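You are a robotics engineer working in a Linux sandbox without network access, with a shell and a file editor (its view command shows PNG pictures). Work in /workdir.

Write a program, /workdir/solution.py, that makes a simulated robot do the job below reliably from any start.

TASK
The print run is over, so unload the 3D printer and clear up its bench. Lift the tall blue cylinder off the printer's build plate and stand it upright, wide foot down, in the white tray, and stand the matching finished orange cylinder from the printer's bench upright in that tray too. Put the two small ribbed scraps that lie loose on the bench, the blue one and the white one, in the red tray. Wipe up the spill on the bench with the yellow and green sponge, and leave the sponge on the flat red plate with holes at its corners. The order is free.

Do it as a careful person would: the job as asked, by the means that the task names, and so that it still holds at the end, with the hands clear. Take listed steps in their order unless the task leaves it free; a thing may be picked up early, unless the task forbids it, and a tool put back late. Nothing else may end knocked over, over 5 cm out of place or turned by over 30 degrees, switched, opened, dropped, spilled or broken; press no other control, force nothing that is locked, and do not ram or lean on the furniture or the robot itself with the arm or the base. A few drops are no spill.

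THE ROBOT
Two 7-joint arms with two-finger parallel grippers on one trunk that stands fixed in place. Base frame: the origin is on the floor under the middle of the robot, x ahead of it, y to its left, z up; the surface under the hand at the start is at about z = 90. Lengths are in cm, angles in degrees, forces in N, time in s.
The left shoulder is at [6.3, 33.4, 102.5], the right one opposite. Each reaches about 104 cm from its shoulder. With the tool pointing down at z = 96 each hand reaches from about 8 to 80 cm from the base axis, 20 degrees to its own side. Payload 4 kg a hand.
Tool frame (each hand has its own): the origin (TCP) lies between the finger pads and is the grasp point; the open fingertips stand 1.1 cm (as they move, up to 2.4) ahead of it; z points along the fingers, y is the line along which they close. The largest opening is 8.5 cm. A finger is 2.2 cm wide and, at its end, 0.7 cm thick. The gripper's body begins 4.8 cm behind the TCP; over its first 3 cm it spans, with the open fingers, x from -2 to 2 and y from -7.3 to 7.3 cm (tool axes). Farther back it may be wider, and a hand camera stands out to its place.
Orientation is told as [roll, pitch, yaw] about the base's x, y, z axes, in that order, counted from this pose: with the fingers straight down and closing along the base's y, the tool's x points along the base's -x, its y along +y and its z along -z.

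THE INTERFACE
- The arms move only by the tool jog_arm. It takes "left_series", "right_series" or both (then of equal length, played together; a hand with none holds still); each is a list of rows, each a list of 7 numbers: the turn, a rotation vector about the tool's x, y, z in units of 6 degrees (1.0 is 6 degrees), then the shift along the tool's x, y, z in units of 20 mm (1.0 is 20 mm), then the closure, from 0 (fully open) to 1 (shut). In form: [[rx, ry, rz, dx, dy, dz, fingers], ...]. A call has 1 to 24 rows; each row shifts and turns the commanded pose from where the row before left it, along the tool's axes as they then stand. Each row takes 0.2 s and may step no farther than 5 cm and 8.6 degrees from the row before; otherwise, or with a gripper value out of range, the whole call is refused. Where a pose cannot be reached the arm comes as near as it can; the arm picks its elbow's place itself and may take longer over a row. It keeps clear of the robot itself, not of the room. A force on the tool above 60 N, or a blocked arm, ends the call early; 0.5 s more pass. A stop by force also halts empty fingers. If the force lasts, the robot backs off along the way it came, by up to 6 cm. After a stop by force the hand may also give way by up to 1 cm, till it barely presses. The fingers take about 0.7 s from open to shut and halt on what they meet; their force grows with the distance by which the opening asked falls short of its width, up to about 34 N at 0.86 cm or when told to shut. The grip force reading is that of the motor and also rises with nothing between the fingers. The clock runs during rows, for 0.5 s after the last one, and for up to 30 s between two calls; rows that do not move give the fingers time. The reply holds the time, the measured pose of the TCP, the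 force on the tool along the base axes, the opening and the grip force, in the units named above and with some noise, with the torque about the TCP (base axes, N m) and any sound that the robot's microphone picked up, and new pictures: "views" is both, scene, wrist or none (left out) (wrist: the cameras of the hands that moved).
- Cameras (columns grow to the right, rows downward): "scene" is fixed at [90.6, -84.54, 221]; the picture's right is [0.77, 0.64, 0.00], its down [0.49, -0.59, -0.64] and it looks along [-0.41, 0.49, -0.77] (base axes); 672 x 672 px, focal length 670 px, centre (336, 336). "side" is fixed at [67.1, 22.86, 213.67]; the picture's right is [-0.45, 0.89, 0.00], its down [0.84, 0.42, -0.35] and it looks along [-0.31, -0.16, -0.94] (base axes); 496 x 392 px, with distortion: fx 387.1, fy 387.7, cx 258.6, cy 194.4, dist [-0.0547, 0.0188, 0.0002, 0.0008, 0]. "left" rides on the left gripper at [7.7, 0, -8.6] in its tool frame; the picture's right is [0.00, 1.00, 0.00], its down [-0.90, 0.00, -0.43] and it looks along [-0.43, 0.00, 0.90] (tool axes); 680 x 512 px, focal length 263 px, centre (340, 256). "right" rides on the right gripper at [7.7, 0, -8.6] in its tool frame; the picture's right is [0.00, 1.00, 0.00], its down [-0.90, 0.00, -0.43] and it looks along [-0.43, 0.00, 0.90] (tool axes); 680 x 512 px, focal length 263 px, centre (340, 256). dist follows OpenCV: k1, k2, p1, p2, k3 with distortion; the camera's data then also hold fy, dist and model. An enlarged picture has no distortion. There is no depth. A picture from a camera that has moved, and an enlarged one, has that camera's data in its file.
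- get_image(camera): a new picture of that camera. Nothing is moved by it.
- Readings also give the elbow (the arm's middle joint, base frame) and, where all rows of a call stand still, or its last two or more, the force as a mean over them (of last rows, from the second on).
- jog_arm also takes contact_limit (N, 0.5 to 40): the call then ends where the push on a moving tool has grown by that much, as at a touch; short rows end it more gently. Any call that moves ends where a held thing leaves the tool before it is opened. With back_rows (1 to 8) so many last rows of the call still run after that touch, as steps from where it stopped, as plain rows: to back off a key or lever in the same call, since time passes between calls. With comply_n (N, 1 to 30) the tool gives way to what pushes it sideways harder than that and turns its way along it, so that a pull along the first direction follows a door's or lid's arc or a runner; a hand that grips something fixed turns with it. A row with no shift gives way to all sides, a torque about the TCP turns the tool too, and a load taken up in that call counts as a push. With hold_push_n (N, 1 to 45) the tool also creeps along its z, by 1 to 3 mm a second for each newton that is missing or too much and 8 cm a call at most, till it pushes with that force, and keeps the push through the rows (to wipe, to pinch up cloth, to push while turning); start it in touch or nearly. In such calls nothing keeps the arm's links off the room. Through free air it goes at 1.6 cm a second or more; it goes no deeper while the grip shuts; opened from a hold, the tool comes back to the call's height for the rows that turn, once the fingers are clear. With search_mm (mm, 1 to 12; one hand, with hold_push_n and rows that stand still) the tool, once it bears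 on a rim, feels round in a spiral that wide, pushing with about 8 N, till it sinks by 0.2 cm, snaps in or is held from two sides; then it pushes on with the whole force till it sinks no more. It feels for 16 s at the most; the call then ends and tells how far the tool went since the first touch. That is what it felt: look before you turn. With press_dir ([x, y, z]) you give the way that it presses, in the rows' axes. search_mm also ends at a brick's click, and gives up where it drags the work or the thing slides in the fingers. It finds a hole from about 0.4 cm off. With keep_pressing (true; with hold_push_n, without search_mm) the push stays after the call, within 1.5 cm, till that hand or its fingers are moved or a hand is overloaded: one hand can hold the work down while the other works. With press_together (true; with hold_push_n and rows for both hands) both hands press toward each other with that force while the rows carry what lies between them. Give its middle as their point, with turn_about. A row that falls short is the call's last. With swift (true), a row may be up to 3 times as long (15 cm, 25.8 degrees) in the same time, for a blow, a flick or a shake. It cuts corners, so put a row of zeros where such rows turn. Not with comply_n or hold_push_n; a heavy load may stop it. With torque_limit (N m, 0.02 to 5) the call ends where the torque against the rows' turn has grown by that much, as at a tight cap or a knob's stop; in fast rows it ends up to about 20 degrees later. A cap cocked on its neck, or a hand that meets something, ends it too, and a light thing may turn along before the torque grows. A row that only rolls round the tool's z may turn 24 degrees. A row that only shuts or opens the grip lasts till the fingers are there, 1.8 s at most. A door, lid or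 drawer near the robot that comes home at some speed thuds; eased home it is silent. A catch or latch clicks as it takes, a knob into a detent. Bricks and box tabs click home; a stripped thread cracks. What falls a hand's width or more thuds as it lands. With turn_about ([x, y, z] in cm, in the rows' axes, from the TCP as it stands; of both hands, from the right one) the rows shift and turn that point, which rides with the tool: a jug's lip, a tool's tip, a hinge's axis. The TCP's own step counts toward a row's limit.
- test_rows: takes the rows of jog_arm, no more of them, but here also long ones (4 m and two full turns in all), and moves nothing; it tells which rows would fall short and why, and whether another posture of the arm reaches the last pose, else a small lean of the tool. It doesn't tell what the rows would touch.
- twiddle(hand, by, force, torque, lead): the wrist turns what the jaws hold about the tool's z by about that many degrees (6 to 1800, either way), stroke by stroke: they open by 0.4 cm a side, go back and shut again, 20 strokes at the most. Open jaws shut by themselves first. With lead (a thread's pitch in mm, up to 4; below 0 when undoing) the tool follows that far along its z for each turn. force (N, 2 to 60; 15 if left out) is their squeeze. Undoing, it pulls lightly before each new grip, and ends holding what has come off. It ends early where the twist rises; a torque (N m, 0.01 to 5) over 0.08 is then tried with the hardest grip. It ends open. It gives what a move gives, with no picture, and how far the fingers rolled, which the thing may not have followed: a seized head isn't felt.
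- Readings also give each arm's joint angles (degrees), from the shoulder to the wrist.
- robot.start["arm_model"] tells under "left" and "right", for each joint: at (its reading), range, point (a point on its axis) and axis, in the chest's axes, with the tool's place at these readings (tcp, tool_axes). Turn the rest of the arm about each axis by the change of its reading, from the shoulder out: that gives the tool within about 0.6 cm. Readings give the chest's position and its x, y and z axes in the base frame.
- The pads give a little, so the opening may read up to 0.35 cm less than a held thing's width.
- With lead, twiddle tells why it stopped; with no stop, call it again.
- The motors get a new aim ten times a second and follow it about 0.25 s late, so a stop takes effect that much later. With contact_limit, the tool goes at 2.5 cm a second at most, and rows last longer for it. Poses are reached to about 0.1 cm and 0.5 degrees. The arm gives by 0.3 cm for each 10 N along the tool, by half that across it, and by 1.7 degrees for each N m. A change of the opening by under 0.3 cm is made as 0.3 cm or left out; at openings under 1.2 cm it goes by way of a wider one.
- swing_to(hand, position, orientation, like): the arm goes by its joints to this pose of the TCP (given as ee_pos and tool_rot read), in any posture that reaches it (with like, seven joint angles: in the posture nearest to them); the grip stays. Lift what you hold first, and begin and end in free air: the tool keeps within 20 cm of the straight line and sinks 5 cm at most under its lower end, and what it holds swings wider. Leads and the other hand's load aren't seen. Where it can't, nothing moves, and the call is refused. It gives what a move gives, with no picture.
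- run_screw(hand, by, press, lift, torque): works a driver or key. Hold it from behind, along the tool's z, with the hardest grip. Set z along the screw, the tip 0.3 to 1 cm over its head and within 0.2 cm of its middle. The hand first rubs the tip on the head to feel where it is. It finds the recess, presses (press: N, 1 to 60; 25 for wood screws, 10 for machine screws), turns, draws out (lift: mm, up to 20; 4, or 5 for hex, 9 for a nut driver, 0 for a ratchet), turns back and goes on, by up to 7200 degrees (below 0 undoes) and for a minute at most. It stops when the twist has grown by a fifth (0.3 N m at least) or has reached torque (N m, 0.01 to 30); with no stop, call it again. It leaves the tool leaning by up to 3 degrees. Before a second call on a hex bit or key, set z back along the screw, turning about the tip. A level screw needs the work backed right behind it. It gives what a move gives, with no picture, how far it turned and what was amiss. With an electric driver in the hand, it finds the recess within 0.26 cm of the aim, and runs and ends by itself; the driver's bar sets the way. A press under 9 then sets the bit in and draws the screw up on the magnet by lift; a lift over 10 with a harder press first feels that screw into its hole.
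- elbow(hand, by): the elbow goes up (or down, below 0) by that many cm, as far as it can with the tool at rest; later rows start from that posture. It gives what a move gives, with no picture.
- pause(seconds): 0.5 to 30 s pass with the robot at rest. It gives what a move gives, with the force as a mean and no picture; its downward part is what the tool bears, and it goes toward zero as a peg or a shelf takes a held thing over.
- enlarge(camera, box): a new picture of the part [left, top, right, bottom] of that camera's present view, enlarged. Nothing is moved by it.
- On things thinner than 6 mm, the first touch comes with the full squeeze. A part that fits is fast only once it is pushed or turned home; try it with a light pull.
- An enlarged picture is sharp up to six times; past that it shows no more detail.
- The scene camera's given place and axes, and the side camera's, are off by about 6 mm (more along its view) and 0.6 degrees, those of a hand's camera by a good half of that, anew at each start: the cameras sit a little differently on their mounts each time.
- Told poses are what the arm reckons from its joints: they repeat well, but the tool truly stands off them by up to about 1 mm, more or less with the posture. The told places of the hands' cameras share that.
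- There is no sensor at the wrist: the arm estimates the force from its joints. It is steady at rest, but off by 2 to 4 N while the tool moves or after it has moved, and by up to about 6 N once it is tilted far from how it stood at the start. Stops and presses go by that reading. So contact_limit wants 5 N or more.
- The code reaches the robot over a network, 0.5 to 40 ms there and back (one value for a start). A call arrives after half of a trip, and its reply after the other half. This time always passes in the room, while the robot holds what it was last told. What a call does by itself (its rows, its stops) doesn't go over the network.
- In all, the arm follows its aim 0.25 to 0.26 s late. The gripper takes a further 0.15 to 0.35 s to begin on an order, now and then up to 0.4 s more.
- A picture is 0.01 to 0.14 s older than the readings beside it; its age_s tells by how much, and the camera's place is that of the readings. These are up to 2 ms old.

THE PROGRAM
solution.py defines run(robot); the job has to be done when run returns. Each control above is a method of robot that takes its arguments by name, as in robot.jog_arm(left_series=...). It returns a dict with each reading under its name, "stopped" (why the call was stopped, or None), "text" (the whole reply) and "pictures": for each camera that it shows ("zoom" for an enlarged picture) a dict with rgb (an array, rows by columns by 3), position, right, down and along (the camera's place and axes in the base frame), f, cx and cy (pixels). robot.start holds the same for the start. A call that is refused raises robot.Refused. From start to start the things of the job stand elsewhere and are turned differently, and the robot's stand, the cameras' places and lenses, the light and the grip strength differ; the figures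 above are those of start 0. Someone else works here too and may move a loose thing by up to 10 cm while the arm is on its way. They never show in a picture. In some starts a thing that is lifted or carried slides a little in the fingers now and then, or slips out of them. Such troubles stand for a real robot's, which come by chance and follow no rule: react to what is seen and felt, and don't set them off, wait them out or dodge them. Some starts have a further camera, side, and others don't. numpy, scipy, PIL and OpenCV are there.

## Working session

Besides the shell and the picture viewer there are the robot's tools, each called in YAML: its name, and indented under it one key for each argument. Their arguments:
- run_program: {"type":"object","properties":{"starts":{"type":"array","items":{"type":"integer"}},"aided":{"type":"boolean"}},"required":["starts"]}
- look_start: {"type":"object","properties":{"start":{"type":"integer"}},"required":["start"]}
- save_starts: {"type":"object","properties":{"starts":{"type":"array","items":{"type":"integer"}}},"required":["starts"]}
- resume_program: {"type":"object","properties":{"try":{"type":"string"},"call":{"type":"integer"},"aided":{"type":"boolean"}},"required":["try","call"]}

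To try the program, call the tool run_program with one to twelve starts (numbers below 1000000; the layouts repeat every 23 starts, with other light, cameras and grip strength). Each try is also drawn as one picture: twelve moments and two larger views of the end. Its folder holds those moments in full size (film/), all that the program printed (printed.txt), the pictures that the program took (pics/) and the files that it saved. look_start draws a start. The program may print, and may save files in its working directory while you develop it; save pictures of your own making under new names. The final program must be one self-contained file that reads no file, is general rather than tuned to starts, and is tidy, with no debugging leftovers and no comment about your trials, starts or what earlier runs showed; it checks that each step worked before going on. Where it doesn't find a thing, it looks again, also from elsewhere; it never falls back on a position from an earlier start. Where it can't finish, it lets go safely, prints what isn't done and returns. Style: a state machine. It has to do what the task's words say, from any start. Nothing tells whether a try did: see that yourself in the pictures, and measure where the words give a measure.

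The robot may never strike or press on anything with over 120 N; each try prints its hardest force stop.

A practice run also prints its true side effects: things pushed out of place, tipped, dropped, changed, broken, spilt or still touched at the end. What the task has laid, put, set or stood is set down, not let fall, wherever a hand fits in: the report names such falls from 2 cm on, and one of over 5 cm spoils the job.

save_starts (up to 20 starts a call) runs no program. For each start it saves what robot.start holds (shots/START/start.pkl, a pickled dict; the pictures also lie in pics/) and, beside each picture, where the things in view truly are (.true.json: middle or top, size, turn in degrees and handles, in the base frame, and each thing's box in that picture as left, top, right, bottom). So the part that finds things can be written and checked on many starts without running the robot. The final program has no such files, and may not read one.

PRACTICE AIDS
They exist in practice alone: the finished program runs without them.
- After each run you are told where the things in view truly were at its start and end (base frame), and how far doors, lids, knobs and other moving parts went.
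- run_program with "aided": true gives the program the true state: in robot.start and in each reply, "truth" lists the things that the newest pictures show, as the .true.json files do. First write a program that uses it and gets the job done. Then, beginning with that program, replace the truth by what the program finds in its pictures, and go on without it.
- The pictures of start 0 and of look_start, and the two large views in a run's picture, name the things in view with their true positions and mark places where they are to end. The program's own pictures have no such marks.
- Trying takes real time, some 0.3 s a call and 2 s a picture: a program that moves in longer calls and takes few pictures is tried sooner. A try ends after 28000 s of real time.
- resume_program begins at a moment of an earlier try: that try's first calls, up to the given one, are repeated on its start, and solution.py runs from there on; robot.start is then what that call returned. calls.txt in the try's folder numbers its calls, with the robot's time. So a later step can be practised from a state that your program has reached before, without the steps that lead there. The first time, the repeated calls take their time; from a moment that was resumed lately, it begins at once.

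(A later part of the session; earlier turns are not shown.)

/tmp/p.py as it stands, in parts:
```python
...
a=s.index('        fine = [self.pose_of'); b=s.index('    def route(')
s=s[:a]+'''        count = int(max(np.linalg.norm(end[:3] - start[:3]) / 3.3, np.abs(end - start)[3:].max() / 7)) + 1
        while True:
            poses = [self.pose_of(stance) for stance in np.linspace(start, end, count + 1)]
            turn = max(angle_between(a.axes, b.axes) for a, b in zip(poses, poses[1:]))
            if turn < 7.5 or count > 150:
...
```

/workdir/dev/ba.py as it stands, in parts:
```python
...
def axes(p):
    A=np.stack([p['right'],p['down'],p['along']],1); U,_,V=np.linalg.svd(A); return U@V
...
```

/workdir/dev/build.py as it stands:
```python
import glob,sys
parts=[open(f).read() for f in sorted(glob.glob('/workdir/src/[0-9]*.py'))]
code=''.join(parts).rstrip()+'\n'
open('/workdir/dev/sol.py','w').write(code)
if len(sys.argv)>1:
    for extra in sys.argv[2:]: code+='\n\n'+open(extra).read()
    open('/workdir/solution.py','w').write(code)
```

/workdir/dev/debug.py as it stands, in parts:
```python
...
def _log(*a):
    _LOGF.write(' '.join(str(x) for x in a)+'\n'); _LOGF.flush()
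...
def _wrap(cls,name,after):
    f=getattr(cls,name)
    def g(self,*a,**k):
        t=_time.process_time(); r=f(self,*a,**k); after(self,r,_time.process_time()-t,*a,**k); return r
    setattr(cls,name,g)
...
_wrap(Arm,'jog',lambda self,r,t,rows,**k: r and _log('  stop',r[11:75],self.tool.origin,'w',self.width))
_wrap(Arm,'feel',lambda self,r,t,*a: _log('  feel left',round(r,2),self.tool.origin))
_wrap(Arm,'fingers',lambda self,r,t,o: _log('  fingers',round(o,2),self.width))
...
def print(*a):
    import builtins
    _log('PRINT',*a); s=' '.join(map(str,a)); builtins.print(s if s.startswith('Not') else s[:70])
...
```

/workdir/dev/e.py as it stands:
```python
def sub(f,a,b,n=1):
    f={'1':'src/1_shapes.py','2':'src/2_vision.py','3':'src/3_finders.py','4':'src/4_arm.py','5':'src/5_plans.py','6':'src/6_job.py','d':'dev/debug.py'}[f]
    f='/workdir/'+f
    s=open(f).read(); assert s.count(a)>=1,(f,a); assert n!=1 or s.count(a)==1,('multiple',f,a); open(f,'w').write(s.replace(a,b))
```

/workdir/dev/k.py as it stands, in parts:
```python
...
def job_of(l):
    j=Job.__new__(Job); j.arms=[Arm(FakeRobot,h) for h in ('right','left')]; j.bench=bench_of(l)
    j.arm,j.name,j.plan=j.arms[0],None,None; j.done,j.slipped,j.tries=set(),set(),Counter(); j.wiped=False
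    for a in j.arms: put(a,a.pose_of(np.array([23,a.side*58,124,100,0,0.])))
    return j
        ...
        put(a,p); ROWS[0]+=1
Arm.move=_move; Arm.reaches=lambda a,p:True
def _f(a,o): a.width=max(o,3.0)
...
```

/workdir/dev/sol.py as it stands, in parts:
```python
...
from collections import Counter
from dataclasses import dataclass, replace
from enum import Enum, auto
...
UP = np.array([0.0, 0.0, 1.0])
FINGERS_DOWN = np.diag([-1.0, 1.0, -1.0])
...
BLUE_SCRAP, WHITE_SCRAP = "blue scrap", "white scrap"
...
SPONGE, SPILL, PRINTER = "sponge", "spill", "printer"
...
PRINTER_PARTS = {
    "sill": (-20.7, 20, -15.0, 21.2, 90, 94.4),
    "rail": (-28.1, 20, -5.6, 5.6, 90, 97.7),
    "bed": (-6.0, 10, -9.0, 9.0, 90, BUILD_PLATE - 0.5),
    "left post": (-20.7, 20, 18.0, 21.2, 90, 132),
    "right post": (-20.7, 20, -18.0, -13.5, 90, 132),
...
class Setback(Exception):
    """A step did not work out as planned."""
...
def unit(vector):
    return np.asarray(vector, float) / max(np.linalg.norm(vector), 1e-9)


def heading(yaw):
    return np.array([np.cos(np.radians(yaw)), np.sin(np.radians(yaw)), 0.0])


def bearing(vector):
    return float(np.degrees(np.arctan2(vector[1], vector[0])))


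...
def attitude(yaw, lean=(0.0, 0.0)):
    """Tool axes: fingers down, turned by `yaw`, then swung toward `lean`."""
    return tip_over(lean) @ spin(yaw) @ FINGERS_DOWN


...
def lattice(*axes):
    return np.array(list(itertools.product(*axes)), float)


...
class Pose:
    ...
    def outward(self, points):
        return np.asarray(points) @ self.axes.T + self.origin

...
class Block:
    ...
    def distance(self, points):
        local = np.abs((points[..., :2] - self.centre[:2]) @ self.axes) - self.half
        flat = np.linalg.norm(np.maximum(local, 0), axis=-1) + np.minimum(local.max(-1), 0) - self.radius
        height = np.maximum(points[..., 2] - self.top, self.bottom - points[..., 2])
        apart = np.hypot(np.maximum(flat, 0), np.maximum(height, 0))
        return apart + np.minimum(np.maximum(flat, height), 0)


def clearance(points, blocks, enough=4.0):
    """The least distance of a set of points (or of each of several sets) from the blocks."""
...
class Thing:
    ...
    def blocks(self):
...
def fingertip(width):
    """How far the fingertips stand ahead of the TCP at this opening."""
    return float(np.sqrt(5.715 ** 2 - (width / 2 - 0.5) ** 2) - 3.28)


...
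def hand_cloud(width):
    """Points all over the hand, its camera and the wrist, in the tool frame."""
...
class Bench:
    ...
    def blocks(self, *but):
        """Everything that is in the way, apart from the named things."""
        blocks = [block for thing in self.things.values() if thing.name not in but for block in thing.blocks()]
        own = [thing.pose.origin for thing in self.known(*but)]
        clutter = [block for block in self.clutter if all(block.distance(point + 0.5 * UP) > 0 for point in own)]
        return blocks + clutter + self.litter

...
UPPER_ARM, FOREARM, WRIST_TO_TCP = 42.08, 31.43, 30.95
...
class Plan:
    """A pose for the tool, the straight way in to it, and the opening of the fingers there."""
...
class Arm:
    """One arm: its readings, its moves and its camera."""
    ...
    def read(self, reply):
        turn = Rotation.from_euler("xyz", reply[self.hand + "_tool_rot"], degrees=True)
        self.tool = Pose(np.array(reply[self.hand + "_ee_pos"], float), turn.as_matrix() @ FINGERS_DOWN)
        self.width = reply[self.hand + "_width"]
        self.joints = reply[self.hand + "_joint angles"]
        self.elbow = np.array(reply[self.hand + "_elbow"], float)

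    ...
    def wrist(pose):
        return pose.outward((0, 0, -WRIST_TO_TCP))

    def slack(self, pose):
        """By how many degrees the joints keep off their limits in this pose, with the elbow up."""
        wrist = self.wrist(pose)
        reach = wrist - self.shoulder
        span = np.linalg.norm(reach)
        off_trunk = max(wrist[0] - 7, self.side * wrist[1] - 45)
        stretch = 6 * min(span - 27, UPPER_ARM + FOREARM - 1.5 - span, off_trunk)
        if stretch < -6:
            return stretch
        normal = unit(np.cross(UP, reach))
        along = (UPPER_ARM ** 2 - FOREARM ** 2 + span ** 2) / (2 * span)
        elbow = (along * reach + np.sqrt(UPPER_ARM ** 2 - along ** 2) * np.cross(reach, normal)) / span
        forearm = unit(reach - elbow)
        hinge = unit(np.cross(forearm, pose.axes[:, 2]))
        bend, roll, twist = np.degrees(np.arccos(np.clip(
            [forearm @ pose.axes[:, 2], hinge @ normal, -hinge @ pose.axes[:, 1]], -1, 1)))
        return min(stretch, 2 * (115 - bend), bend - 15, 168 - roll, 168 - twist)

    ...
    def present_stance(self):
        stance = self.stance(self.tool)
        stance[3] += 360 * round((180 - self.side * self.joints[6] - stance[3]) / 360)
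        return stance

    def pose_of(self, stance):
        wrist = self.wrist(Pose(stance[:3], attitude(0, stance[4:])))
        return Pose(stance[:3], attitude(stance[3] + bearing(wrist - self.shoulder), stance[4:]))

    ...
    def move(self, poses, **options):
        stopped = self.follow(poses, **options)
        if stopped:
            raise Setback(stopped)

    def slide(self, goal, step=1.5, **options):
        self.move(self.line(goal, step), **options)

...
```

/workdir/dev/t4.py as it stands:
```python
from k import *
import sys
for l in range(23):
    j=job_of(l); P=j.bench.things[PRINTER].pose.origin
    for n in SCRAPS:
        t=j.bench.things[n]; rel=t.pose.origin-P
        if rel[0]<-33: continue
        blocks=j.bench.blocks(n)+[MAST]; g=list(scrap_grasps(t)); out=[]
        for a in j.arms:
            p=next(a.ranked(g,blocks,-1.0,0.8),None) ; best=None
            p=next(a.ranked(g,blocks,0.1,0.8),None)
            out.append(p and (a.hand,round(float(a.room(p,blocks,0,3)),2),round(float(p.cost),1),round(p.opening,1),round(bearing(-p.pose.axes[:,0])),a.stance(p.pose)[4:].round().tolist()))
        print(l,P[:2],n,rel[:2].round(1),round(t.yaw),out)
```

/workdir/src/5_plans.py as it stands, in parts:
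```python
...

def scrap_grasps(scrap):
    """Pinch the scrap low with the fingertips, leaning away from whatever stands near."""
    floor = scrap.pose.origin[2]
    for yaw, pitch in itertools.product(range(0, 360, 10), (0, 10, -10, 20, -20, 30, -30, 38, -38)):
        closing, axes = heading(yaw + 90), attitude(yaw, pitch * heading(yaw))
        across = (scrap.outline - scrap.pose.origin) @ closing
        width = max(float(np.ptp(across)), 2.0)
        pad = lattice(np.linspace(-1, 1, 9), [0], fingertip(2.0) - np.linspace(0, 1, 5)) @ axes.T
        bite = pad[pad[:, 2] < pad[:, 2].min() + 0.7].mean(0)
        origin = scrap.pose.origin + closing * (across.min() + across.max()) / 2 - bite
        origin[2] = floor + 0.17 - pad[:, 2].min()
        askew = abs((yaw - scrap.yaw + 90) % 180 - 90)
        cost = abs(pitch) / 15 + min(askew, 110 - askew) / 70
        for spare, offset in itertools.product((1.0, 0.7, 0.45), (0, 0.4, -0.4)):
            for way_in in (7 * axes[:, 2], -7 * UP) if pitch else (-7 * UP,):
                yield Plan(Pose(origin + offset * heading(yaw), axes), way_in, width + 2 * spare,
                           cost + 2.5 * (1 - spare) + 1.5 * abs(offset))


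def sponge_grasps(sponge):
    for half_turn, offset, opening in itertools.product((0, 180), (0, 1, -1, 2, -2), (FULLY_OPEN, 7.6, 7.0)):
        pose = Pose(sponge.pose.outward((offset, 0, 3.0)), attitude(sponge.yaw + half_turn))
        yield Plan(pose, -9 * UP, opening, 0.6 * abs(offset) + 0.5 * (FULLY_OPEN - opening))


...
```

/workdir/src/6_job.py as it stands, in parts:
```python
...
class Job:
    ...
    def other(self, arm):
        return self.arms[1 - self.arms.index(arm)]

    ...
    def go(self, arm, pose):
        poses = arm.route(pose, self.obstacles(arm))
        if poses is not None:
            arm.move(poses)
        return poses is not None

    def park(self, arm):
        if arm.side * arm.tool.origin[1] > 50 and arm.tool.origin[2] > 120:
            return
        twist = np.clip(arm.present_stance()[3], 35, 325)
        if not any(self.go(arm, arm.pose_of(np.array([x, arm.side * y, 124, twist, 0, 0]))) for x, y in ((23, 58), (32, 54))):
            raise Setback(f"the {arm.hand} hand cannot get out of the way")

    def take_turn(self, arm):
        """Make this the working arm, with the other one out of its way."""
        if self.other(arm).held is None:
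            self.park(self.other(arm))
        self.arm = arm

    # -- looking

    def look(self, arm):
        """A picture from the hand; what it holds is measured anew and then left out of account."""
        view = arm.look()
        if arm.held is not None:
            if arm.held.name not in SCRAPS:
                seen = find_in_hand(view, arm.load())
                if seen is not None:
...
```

View /tmp/a.png

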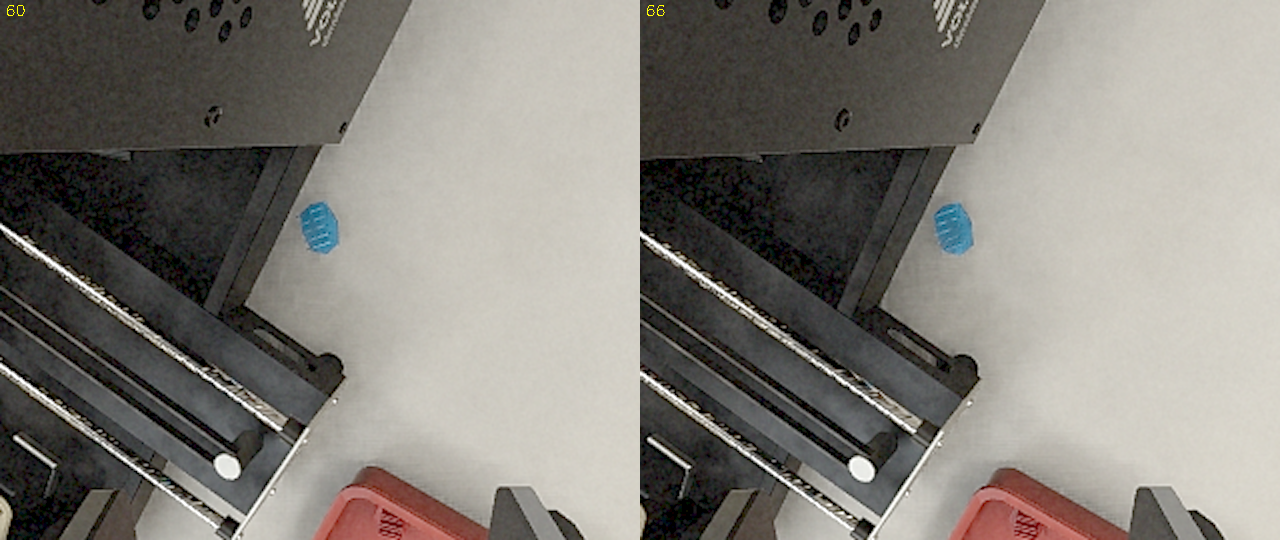

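```bash
cd /workdir/dev && cat > t5.py <<'E'
from k import *
import sys
l=int(sys.argv[1]); j=job_of(l); P=j.bench.things[PRINTER].pose.origin
t=j.bench.things[BLUE_SCRAP]; blocks=j.bench.blocks(BLUE_SCRAP); names=list(PRINTER_PARTS)
res=[]
for yaw,pitch,roll in itertools.product(range(0,360,10),range(-50,51,10),(0,-10,10,-20,20)):
    closing=heading(yaw+90); axes=attitude(yaw,pitch*heading(yaw)+roll*closing)
    across=(t.outline-t.pose.origin)@closing; width=max(np.ptp(across),2.0)
    pad=lattice(np.linspace(-1,1,9),[0],fingertip(2.0)-np.linspace(0,1,5))@axes.T
    bite=pad[pad[:,2]<pad[:,2].min()+0.7].mean(0)
    o=t.pose.origin-bite; o[2]=90.17-pad[:,2].min()+abs(np.sin(np.radians(roll)))*(width/2+0.7)
    for off in (0,0.4,-0.4,0.8,-0.8):
        pose=Pose(o+off*heading(yaw),axes); pts=pose.outward(hand_cloud(round(width+0.9,1)))
        c=clearance(pts,blocks,1)
        if c>-0.35:
            d=[b.distance(pts).min() for b in blocks[:len(names)]]; k=np.argsort(d)[:2]
            res.append((float(c),yaw,pitch,roll,off,[round(a.slack(pose)) for a in j.arms],[(names[i],round(d[i],2),hand_cloud(round(width+.9,1))[blocks[i].distance(pts).argmin()].round(1).tolist()) for i in k]))
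res=[r for r in res if max(r[5])>0]
res.sort(key=lambda r:-r[0])
for r in res[:14]: print(np.round(r[0],2),*r[1:])
print('no roll')
for r in [r for r in res if r[3]==0][:10]: print(np.round(r[0],2),*r[1:])
E
python3 t5.py 17; python3 t5.py 3 | head -8
```

```text
0.63 170 -50 -20 0.8 [15, 29] [('rail', np.float64(0.63), [-1.8, -5.2, -4.1]), ('sill', np.float64(0.73), [1.0, -2.2, 2.3])]
0.63 350 50 20 -0.8 [17, 29] [('rail', np.float64(0.63), [1.8, 5.2, -4.1]), ('sill', np.float64(0.73), [-1.0, 2.2, 2.3])]
0.62 350 20 20 -0.8 [17, 34] [('sill', np.float64(0.62), [-1.0, 2.2, 2.3]), ('control box', np.float64(0.88), [-5.0, -1.5, -8.3])]
0.62 170 -40 -20 0.8 [6, 28] [('rail', np.float64(0.62), [-1.9, -5.7, -5.1]), ('sill', np.float64(0.62), [1.0, -2.2, 2.3])]
0.62 350 40 20 -0.8 [6, 28] [('rail', np.float64(0.62), [1.9, 5.7, -5.1]), ('sill', np.float64(0.62), [-1.0, 2.2, 2.3])]
0.58 0 20 10 -0.8 [29, 37] [('control box', np.float64(0.58), [-5.0, -1.5, -8.3]), ('right post', np.float64(0.66), [-5.0, -1.5, -8.3])]
0.54 350 30 20 -0.8 [6, 34] [('sill', np.float64(0.54), [-1.0, 2.2, 2.3]), ('rail', np.float64(1.06), [1.9, 5.7, -5.1])]
0.52 0 40 10 -0.8 [9, 24] [('rail', np.float64(0.52), [0.0, 5.8, -5.1]), ('sill', np.float64(0.61), [-1.0, -2.3, 2.3])]
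0.52 180 -40 -10 0.8 [9, 24] [('rail', np.float64(0.52), [0.0, -5.8, -5.1]), ('sill', np.float64(0.61), [1.0, 2.3, 2.3])]
0.49 0 30 20 -0.8 [2, 43] [('sill', np.float64(0.49), [-1.0, -2.3, 2.3]), ('control box', np.float64(0.72), [-1.0, -3.1, 0.7])]
0.47 0 30 10 -0.8 [16, 30] [('rail', np.float64(0.47), [1.9, 5.8, -5.1]), ('sill', np.float64(0.57), [-1.0, -2.3, 2.3])]
0.47 0 50 10 -0.8 [14, 26] [('rail', np.float64(0.47), [0.0, 5.8, -5.1]), ('sill', np.float64(0.6), [-1.0, -2.3, 2.3])]
0.47 180 -50 -10 0.8 [14, 26] [('rail', np.float64(0.47), [0.0, -5.8, -5.1]), ('sill', np.float64(0.6), [1.0, 2.3, 2.3])]
0.45 0 40 20 -0.8 [-4, 38] [('sill', np.float64(0.45), [-1.0, -2.3, 2.3]), ('right post', np.float64(0.71), [-1.0, -2.3, 2.3])]
no roll
0.12 190 -50 0 0.8 [15, 25] [('rail', np.float64(0.12), [1.9, -5.8, -5.1]), ('sill', np.float64(0.36), [1.0, 2.3, 2.3])]
0.12 10 50 0 -0.8 [15, 25] [('rail', np.float64(0.12), [-1.9, 5.8, -5.1]), ('sill', np.float64(0.36), [-1.0, -2.3, 2.3])]
0.08 10 40 0 -0.8 [14, 20] [('rail', np.float64(0.08), [-1.9, 5.8, -5.1]), ('sill', np.float64(0.35), [-1.0, -2.3, 2.3])]
0.08 190 -40 0 0.8 [14, 20] [('rail', np.float64(0.08), [1.9, -5.8, -5.1]), ('sill', np.float64(0.35), [1.0, 2.3, 2.3])]
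0.01 10 30 0 -0.8 [23, 24] [('rail', np.float64(0.01), [0.0, 5.8, -5.1]), ('sill', np.float64(0.27), [-1.0, -2.3, 2.3])]
0.01 190 -30 0 0.8 [23, 24] [('rail', np.float64(0.01), [0.0, -5.8, -5.1]), ('sill', np.float64(0.27), [1.0, 2.3, 2.3])]
-0.01 20 50 0 -0.8 [6, 33] [('sill', np.float64(-0.01), [-1.0, -2.3, 2.3]), ('right post', np.float64(0.19), [-1.0, -3.0, 1.7])]
-0.01 200 -50 0 0.8 [6, 33] [('sill', np.float64(-0.01), [1.0, 2.3, 2.3]), ('right post', np.float64(0.19), [1.0, 3.0, 1.7])]
-0.02 20 40 0 -0.8 [4, 30] [('sill', np.float64(-0.02), [-1.0, -2.3, 2.3]), ('right post', np.float64(0.14), [-1.0, -3.0, 1.7])]
-0.02 200 -40 0 0.8 [4, 30] [('sill', np.float64(-0.02), [1.0, 2.3, 2.3]), ('right post', np.float64(0.14), [1.0, 3.0, 1.7])]
0.59 330 20 -20 -0.8 [-62, 36] [('rail', np.float64(0.59), [-1.0, -2.9, 1.7]), ('left post', np.float64(1.27), [-2.0, 6.7, -8.0])]
0.57 320 20 -20 -0.4 [-74, 44] [('rail', np.float64(0.57), [-1.0, -2.9, 1.7]), ('left post', np.float64(0.8), [-2.0, 6.7, -9.0])]
0.55 320 30 -20 -0.4 [-72, 36] [('left post', np.float64(0.55), [-2.0, 6.7, -9.0]), ('rail', np.float64(0.62), [-1.0, -2.9, 1.7])]
0.5 320 40 -20 0 [-69, 32] [('rail', np.float64(0.5), [-1.0, -2.9, 1.7]), ('left post', np.float64(1.0), [-2.0, 6.7, -7.0])]
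0.5 320 20 -20 -0.8 [-74, 44] [('left post', np.float64(0.54), [-2.0, 6.7, -9.0]), ('rail', np.float64(0.83), [-1.0, -2.9, 1.7])]
0.47 160 -30 20 0.8 [-37, 19] [('rail', np.float64(0.47), [1.0, 2.9, 1.7]), ('left post', np.float64(2.12), [8.0, -4.6, -14.3])]
0.47 340 30 -20 -0.8 [-37, 19] [('rail', np.float64(0.47), [-1.0, -2.9, 1.7]), ('sill', np.float64(3.13), [-1.0, 2.9, 1.7])]
0.45 330 30 -20 -0.4 [-55, 27] [('rail', np.float64(0.45), [-1.0, -2.9, 1.7]), ('left post', np.float64(1.82), [-2.0, 6.7, -7.0])]
```

```bash
cd /workdir/dev && cat > ed1.py <<'E'
from e import sub
s=open('../src/5_plans.py').read()
old=s[s.index('def scrap_grasps'):s.index('def sponge_grasps')]
sub('5',old,'''def scrap_grasps(scrap):
    """Pinch the scrap low with the fingertips, leaning away from whatever stands near."""
    pitches = (0, 10, -10, 20, -20, 30, -30, 38, -38)
    for yaw, pitch, roll in itertools.product(range(0, 360, 10), pitches, (0, 5, -5, 9, -9)):
        closing = heading(yaw + 90)
        axes = attitude(yaw, pitch * heading(yaw) + roll * closing)
        across = (scrap.outline - scrap.pose.origin) @ closing
        width = max(float(np.ptp(across)), 2.0)
        pad = lattice(np.linspace(-1, 1, 9), [0], fingertip(2.0) - np.linspace(0, 1, 5)) @ axes.T
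        bite = pad[pad[:, 2] < pad[:, 2].min() + 0.7].mean(0)
        origin = scrap.pose.origin + closing * (across.min() + across.max()) / 2 - bite
        origin[2] = scrap.pose.origin[2] + 0.17 + 0.028 * abs(roll) - pad[:, 2].min()
        askew = abs((yaw - scrap.yaw + 90) % 180 - 90)
        cost = abs(pitch) / 15 + abs(roll) / 4 + min(askew, 110 - askew) / 70
        for spare, offset in itertools.product((0.7, 0.45) if roll else (1.0, 0.7, 0.45), (0, 0.4, -0.4, 0.7, -0.7)):
            for way_in in (7 * axes[:, 2], -7 * UP) if pitch or roll else (-7 * UP,):
                yield Plan(Pose(origin + offset * heading(yaw), axes), way_in, width + 2 * spare,
                           cost + 2.5 * (1 - spare) + 3.5 * offset ** 2)


''')
sub('4','''    def slack(self, pose):
        """By how many degrees the joints keep off their limits in this pose, with the elbow up."""
''','''    def highest_elbow(self, pose):
        reach = self.wrist(pose) - self.shoulder
        span = np.linalg.norm(reach)
        along = min((UPPER_ARM ** 2 - FOREARM ** 2 + span ** 2) / (2 * span), UPPER_ARM)
        upward = unit(UP * span ** 2 - reach[2] * reach)
        return self.shoulder + along * reach / span + np.sqrt(UPPER_ARM ** 2 - along ** 2) * upward

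    def slack(self, pose):
        """By how many degrees the joints keep off their limits in this pose, with the elbow up."""
''')
sub('4','''        along = (UPPER_ARM ** 2 - FOREARM ** 2 + span ** 2) / (2 * span)
        elbow = (along * reach + np.sqrt(UPPER_ARM ** 2 - along ** 2) * np.cross(reach, normal)) / span
        forearm = unit(reach - elbow)
''','''        forearm = unit(wrist - self.highest_elbow(pose))
''')
sub('4','''        normal = unit(np.cross(UP, reach))
''','''        normal = heading(bearing(reach) + 90)
''')
sub('4','''    def slide(self, goal, step=1.5, **options):''','''    def travel(self, poses):
        """Move through free air with the elbow kept up; a level hand lets it sag soonest."""
        count = 8 if min(self.wrist(pose)[2] for pose in poses) < 118 else 24
        for first in range(0, len(poses), count):
            self.raise_elbow()
            self.move(poses[first:first + count])
        self.raise_elbow()

    def raise_elbow(self):
        sag = float(self.highest_elbow(self.tool)[2] - self.elbow[2])
        if sag > 4:
            with suppress(self.robot.Refused):
                self.read(self.robot.elbow(hand=self.hand, by=min(sag, 20)))

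    @property
    def twisted(self):
        """Whether the shoulder's first and third joints have wound up against each other."""
        return not -55 < self.joints[0] + self.joints[2] < 95

    def untwist(self):
        like = [42 - self.side * bearing(self.wrist(self.tool) - self.shoulder), 0, 42, self.joints[3], 0, 109,
                self.side * (180 - float(self.present_stance()[3]))]
        turn = Rotation.from_matrix(self.tool.axes @ FINGERS_DOWN).as_euler("xyz", degrees=True)
        with suppress(self.robot.Refused):
            self.read(self.robot.swing_to(hand=self.hand, position=self.tool.origin.tolist(),
                                          orientation=turn.tolist(), like=like))

    def slide(self, goal, step=1.5, **options):''')
sub('1','''from dataclasses import''','''from contextlib import suppress
from dataclasses import''')
sub('6','''            arm.move(poses)
        return poses is not None''','''            arm.travel(poses)
        return poses is not None''')
s=open('../src/6_job.py').read()
old=s[s.index('    def park(self, arm):'):s.index('    # -- looking')]
sub('6',old,'''    def park(self, arm):
        """Take an empty hand out to its own side, where there is room to untwist the arm."""
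        if arm.twisted or arm.side * arm.tool.origin[1] < 50 or arm.tool.origin[2] < 120:
            twist = np.clip(arm.present_stance()[3], 35, 325)
            stances = (np.array([x, arm.side * y, 124, twist, 0, 0]) for x, y in ((23, 58), (32, 54)))
            if not any(self.go(arm, arm.pose_of(stance)) for stance in stances):
                raise Setback(f"the {arm.hand} hand cannot get out of the way")
        if arm.twisted:
            arm.untwist()

    def take_turn(self, arm):
        """Make this the working arm, with the other one out of its way."""
        for idle in self.arms:
            if idle.held is None and (idle is not arm or idle.twisted):
                self.park(idle)
        self.arm = arm

''')
sub('d','''_wrap(Arm,'feel',''','''_wrap(Arm,'untwist',lambda self,r,t: _log('  UNTWIST',self.hand,np.round(self.joints).astype(int).tolist(),self.tool.origin))
_re=Arm.raise_elbow
def _raise(self):
    e=self.elbow.copy(); j=np.round(self.joints).astype(int).tolist(); _re(self)
    if self.highest_elbow(self.tool)[2]-e[2]>4: _log('  ELBOW',self.hand,e,j,'->',self.elbow,np.round(self.joints).astype(int).tolist())
Arm.raise_elbow=_raise
_wrap(Arm,'feel',''')
E
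python3 ed1.py && sed -i 's/^Arm.move=_move;/Arm.move=_move; Arm.raise_elbow=lambda a:None;/' k.py && time python3 t4.py; cat s.py; grep -h " look" ../runs/012_start{0,8,11,19}/log.txt | sed 's/.* j //' | tr -d '[],' | awk '{print int(($1+$3+1000)/10)*10-1000}' | sort -n | uniq -c
```

```text
0 [78.3  2.7] blue scrap [-32.3 -22.5] 108 [('right', 2.74, 0.1, 4.1, 110, [0.0, 0.0]), ('left', 3.0, 0.9, 4.1, 110, [3.0, -9.0])]
1 [83.3  2.7] blue scrap [-27.3 -14.4] 65 [('right', 0.92, 1.0, 4.7, -30, [0.0, 0.0]), ('left', 2.35, 1.4, 4.6, -10, [10.0, -2.0])]
2 [83.3  7.7] blue scrap [-23.8 -11.7] -30 [('right', 0.62, 4.2, 4.4, -170, [30.0, 5.0]), ('left', 0.76, 2.9, 4.4, 20, [19.0, 7.0])]
3 [83.3  7.7] blue scrap [-25.4   8.4] -19 [None, ('left', 0.19, 6.4, 3.3, -60, [5.0, -9.0])]
4 [88.3 12.7] blue scrap [-24.7  11.4] 57 [('right', 0.14, 7.2, 4.4, 180, [38.0, -0.0]), ('left', 0.89, 2.8, 3.5, 50, [4.0, -3.0])]
8 [78.3  7.7] blue scrap [-26.1  -9.8] 170 [('right', 0.48, 2.1, 4.7, 80, [0.0, 0.0]), ('left', 0.48, 2.0, 4.7, 80, [0.0, 0.0])]
11 [78.3  7.7] blue scrap [-22.6 -13.4] 85 [('right', 0.57, 4.1, 4.7, -10, [20.0, -3.0]), ('left', 0.57, 3.6, 4.7, -10, [20.0, -3.0])]
12 [83.3  7.7] blue scrap [-28.5 -10.8] 132 [('right', 1.28, 0.6, 4.3, 100, [0.0, 0.0]), ('left', 1.26, 0.4, 4.7, 40, [0.0, 0.0])]
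14 [78.3 12.7] blue scrap [-27.  -18.7] 101 [('right', 1.21, 1.8, 4.4, -40, [8.0, -6.0]), ('left', 0.91, 1.0, 4.7, 10, [0.0, 0.0])]
15 [88.3 12.7] blue scrap [-22.7 -16.8] -101 [('right', 0.77, 4.4, 4.7, 0, [20.0, 0.0]), ('left', 0.77, 3.8, 4.7, 0, [20.0, 0.0])]
17 [83.3 17.7] blue scrap [-22.  -10.6] 140 [('right', 0.27, 8.8, 3.8, -2, [20.0, 9.0]), ('left', 0.27, 8.3, 3.8, -2, [20.0, 9.0])]
18 [78.3  7.7] blue scrap [-30.3 -15.8] -151 [('right', 1.02, 0.3, 4.7, 120, [0.0, 0.0]), ('left', 3.0, 0.1, 4.1, 30, [0.0, 0.0])]
19 [ 78.3 -37.3] blue scrap [-23.6 -22.8] -74 [('right', 0.78, 3.2, 4.6, 0, [30.0, 0.0]), None]
20 [78.3 12.7] blue scrap [-24.8 -13.1] 167 [('right', 0.79, 1.5, 4.1, -20, [9.0, -3.0]), ('left', 1.39, 1.7, 4.0, 0, [20.0, 0.0])]
21 [88.3  7.7] blue scrap [-27.6 -21.6] 30 [('right', 0.9, 1.7, 4.7, 120, [10.0, -17.0]), ('left', 0.9, 1.8, 4.7, 120, [10.0, -17.0])]
22 [78.3  7.7] blue scrap [-27.6 -28.7] -136 [('right', 1.16, 1.9, 4.6, -30, [9.0, -5.0]), ('left', 1.16, 2.0, 4.6, -30, [9.0, -5.0])]
"""short digest of run logs"""
import sys,glob,re
for d in sorted(glob.glob(f'/workdir/runs/{sys.argv[1]}*')):
    L=open(d+'/log.txt').read().split('\n'); st=''
    print('#',d.split('/')[-1],[l for l in L if l.startswith('==')][-1][-20:],'looks',sum(l.startswith(' look') for l in L))
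    seen=set()
    for l in L:
        if l.startswith('=='): st=l[3:].split(' cpu')[0]
        if re.search(r'SETBACK|MOVED|test:|route .*None|clean False|place False|find .* None',l) and not ('SURVEY' in st and 'blue cyl' in l):
            k=re.sub(r'[-\d.]+','',st+l)
            if k not in seen: print('  ',st,'|',l.strip()[:int(sys.argv[2]) if sys.argv[2:] else 110])
            seen.add(k)
      1 -40
      2 -30
      4 -20
      9 -10
     21 0
     23 10
     32 20
     26 30
      7 40
      5 50
      8 60
     12 70
      7 80
      7 90
      6 100
real	2m11.171s
user	2m9.771s
sys	0m0.184s
```

```bash
cd /workdir/dev && python3 - <<'E'
from e import sub
sub('4','not -55 < self.joints[0] + self.joints[2] < 95','not -65 < self.joints[0] + self.joints[2] < 112')
sub('s' if 0 else 'd',"_wrap(Arm,'untwist'","_wrap(Arm,'untwist'")
s=open('s.py').read().replace('SETBACK|MOVED','SETBACK|ELBOW|UNTWIST|MOVED'); open('s.py','w').write(s)
E
cd .. && python3 dev/build.py x dev/debug.py
```

```text
(no output)
```

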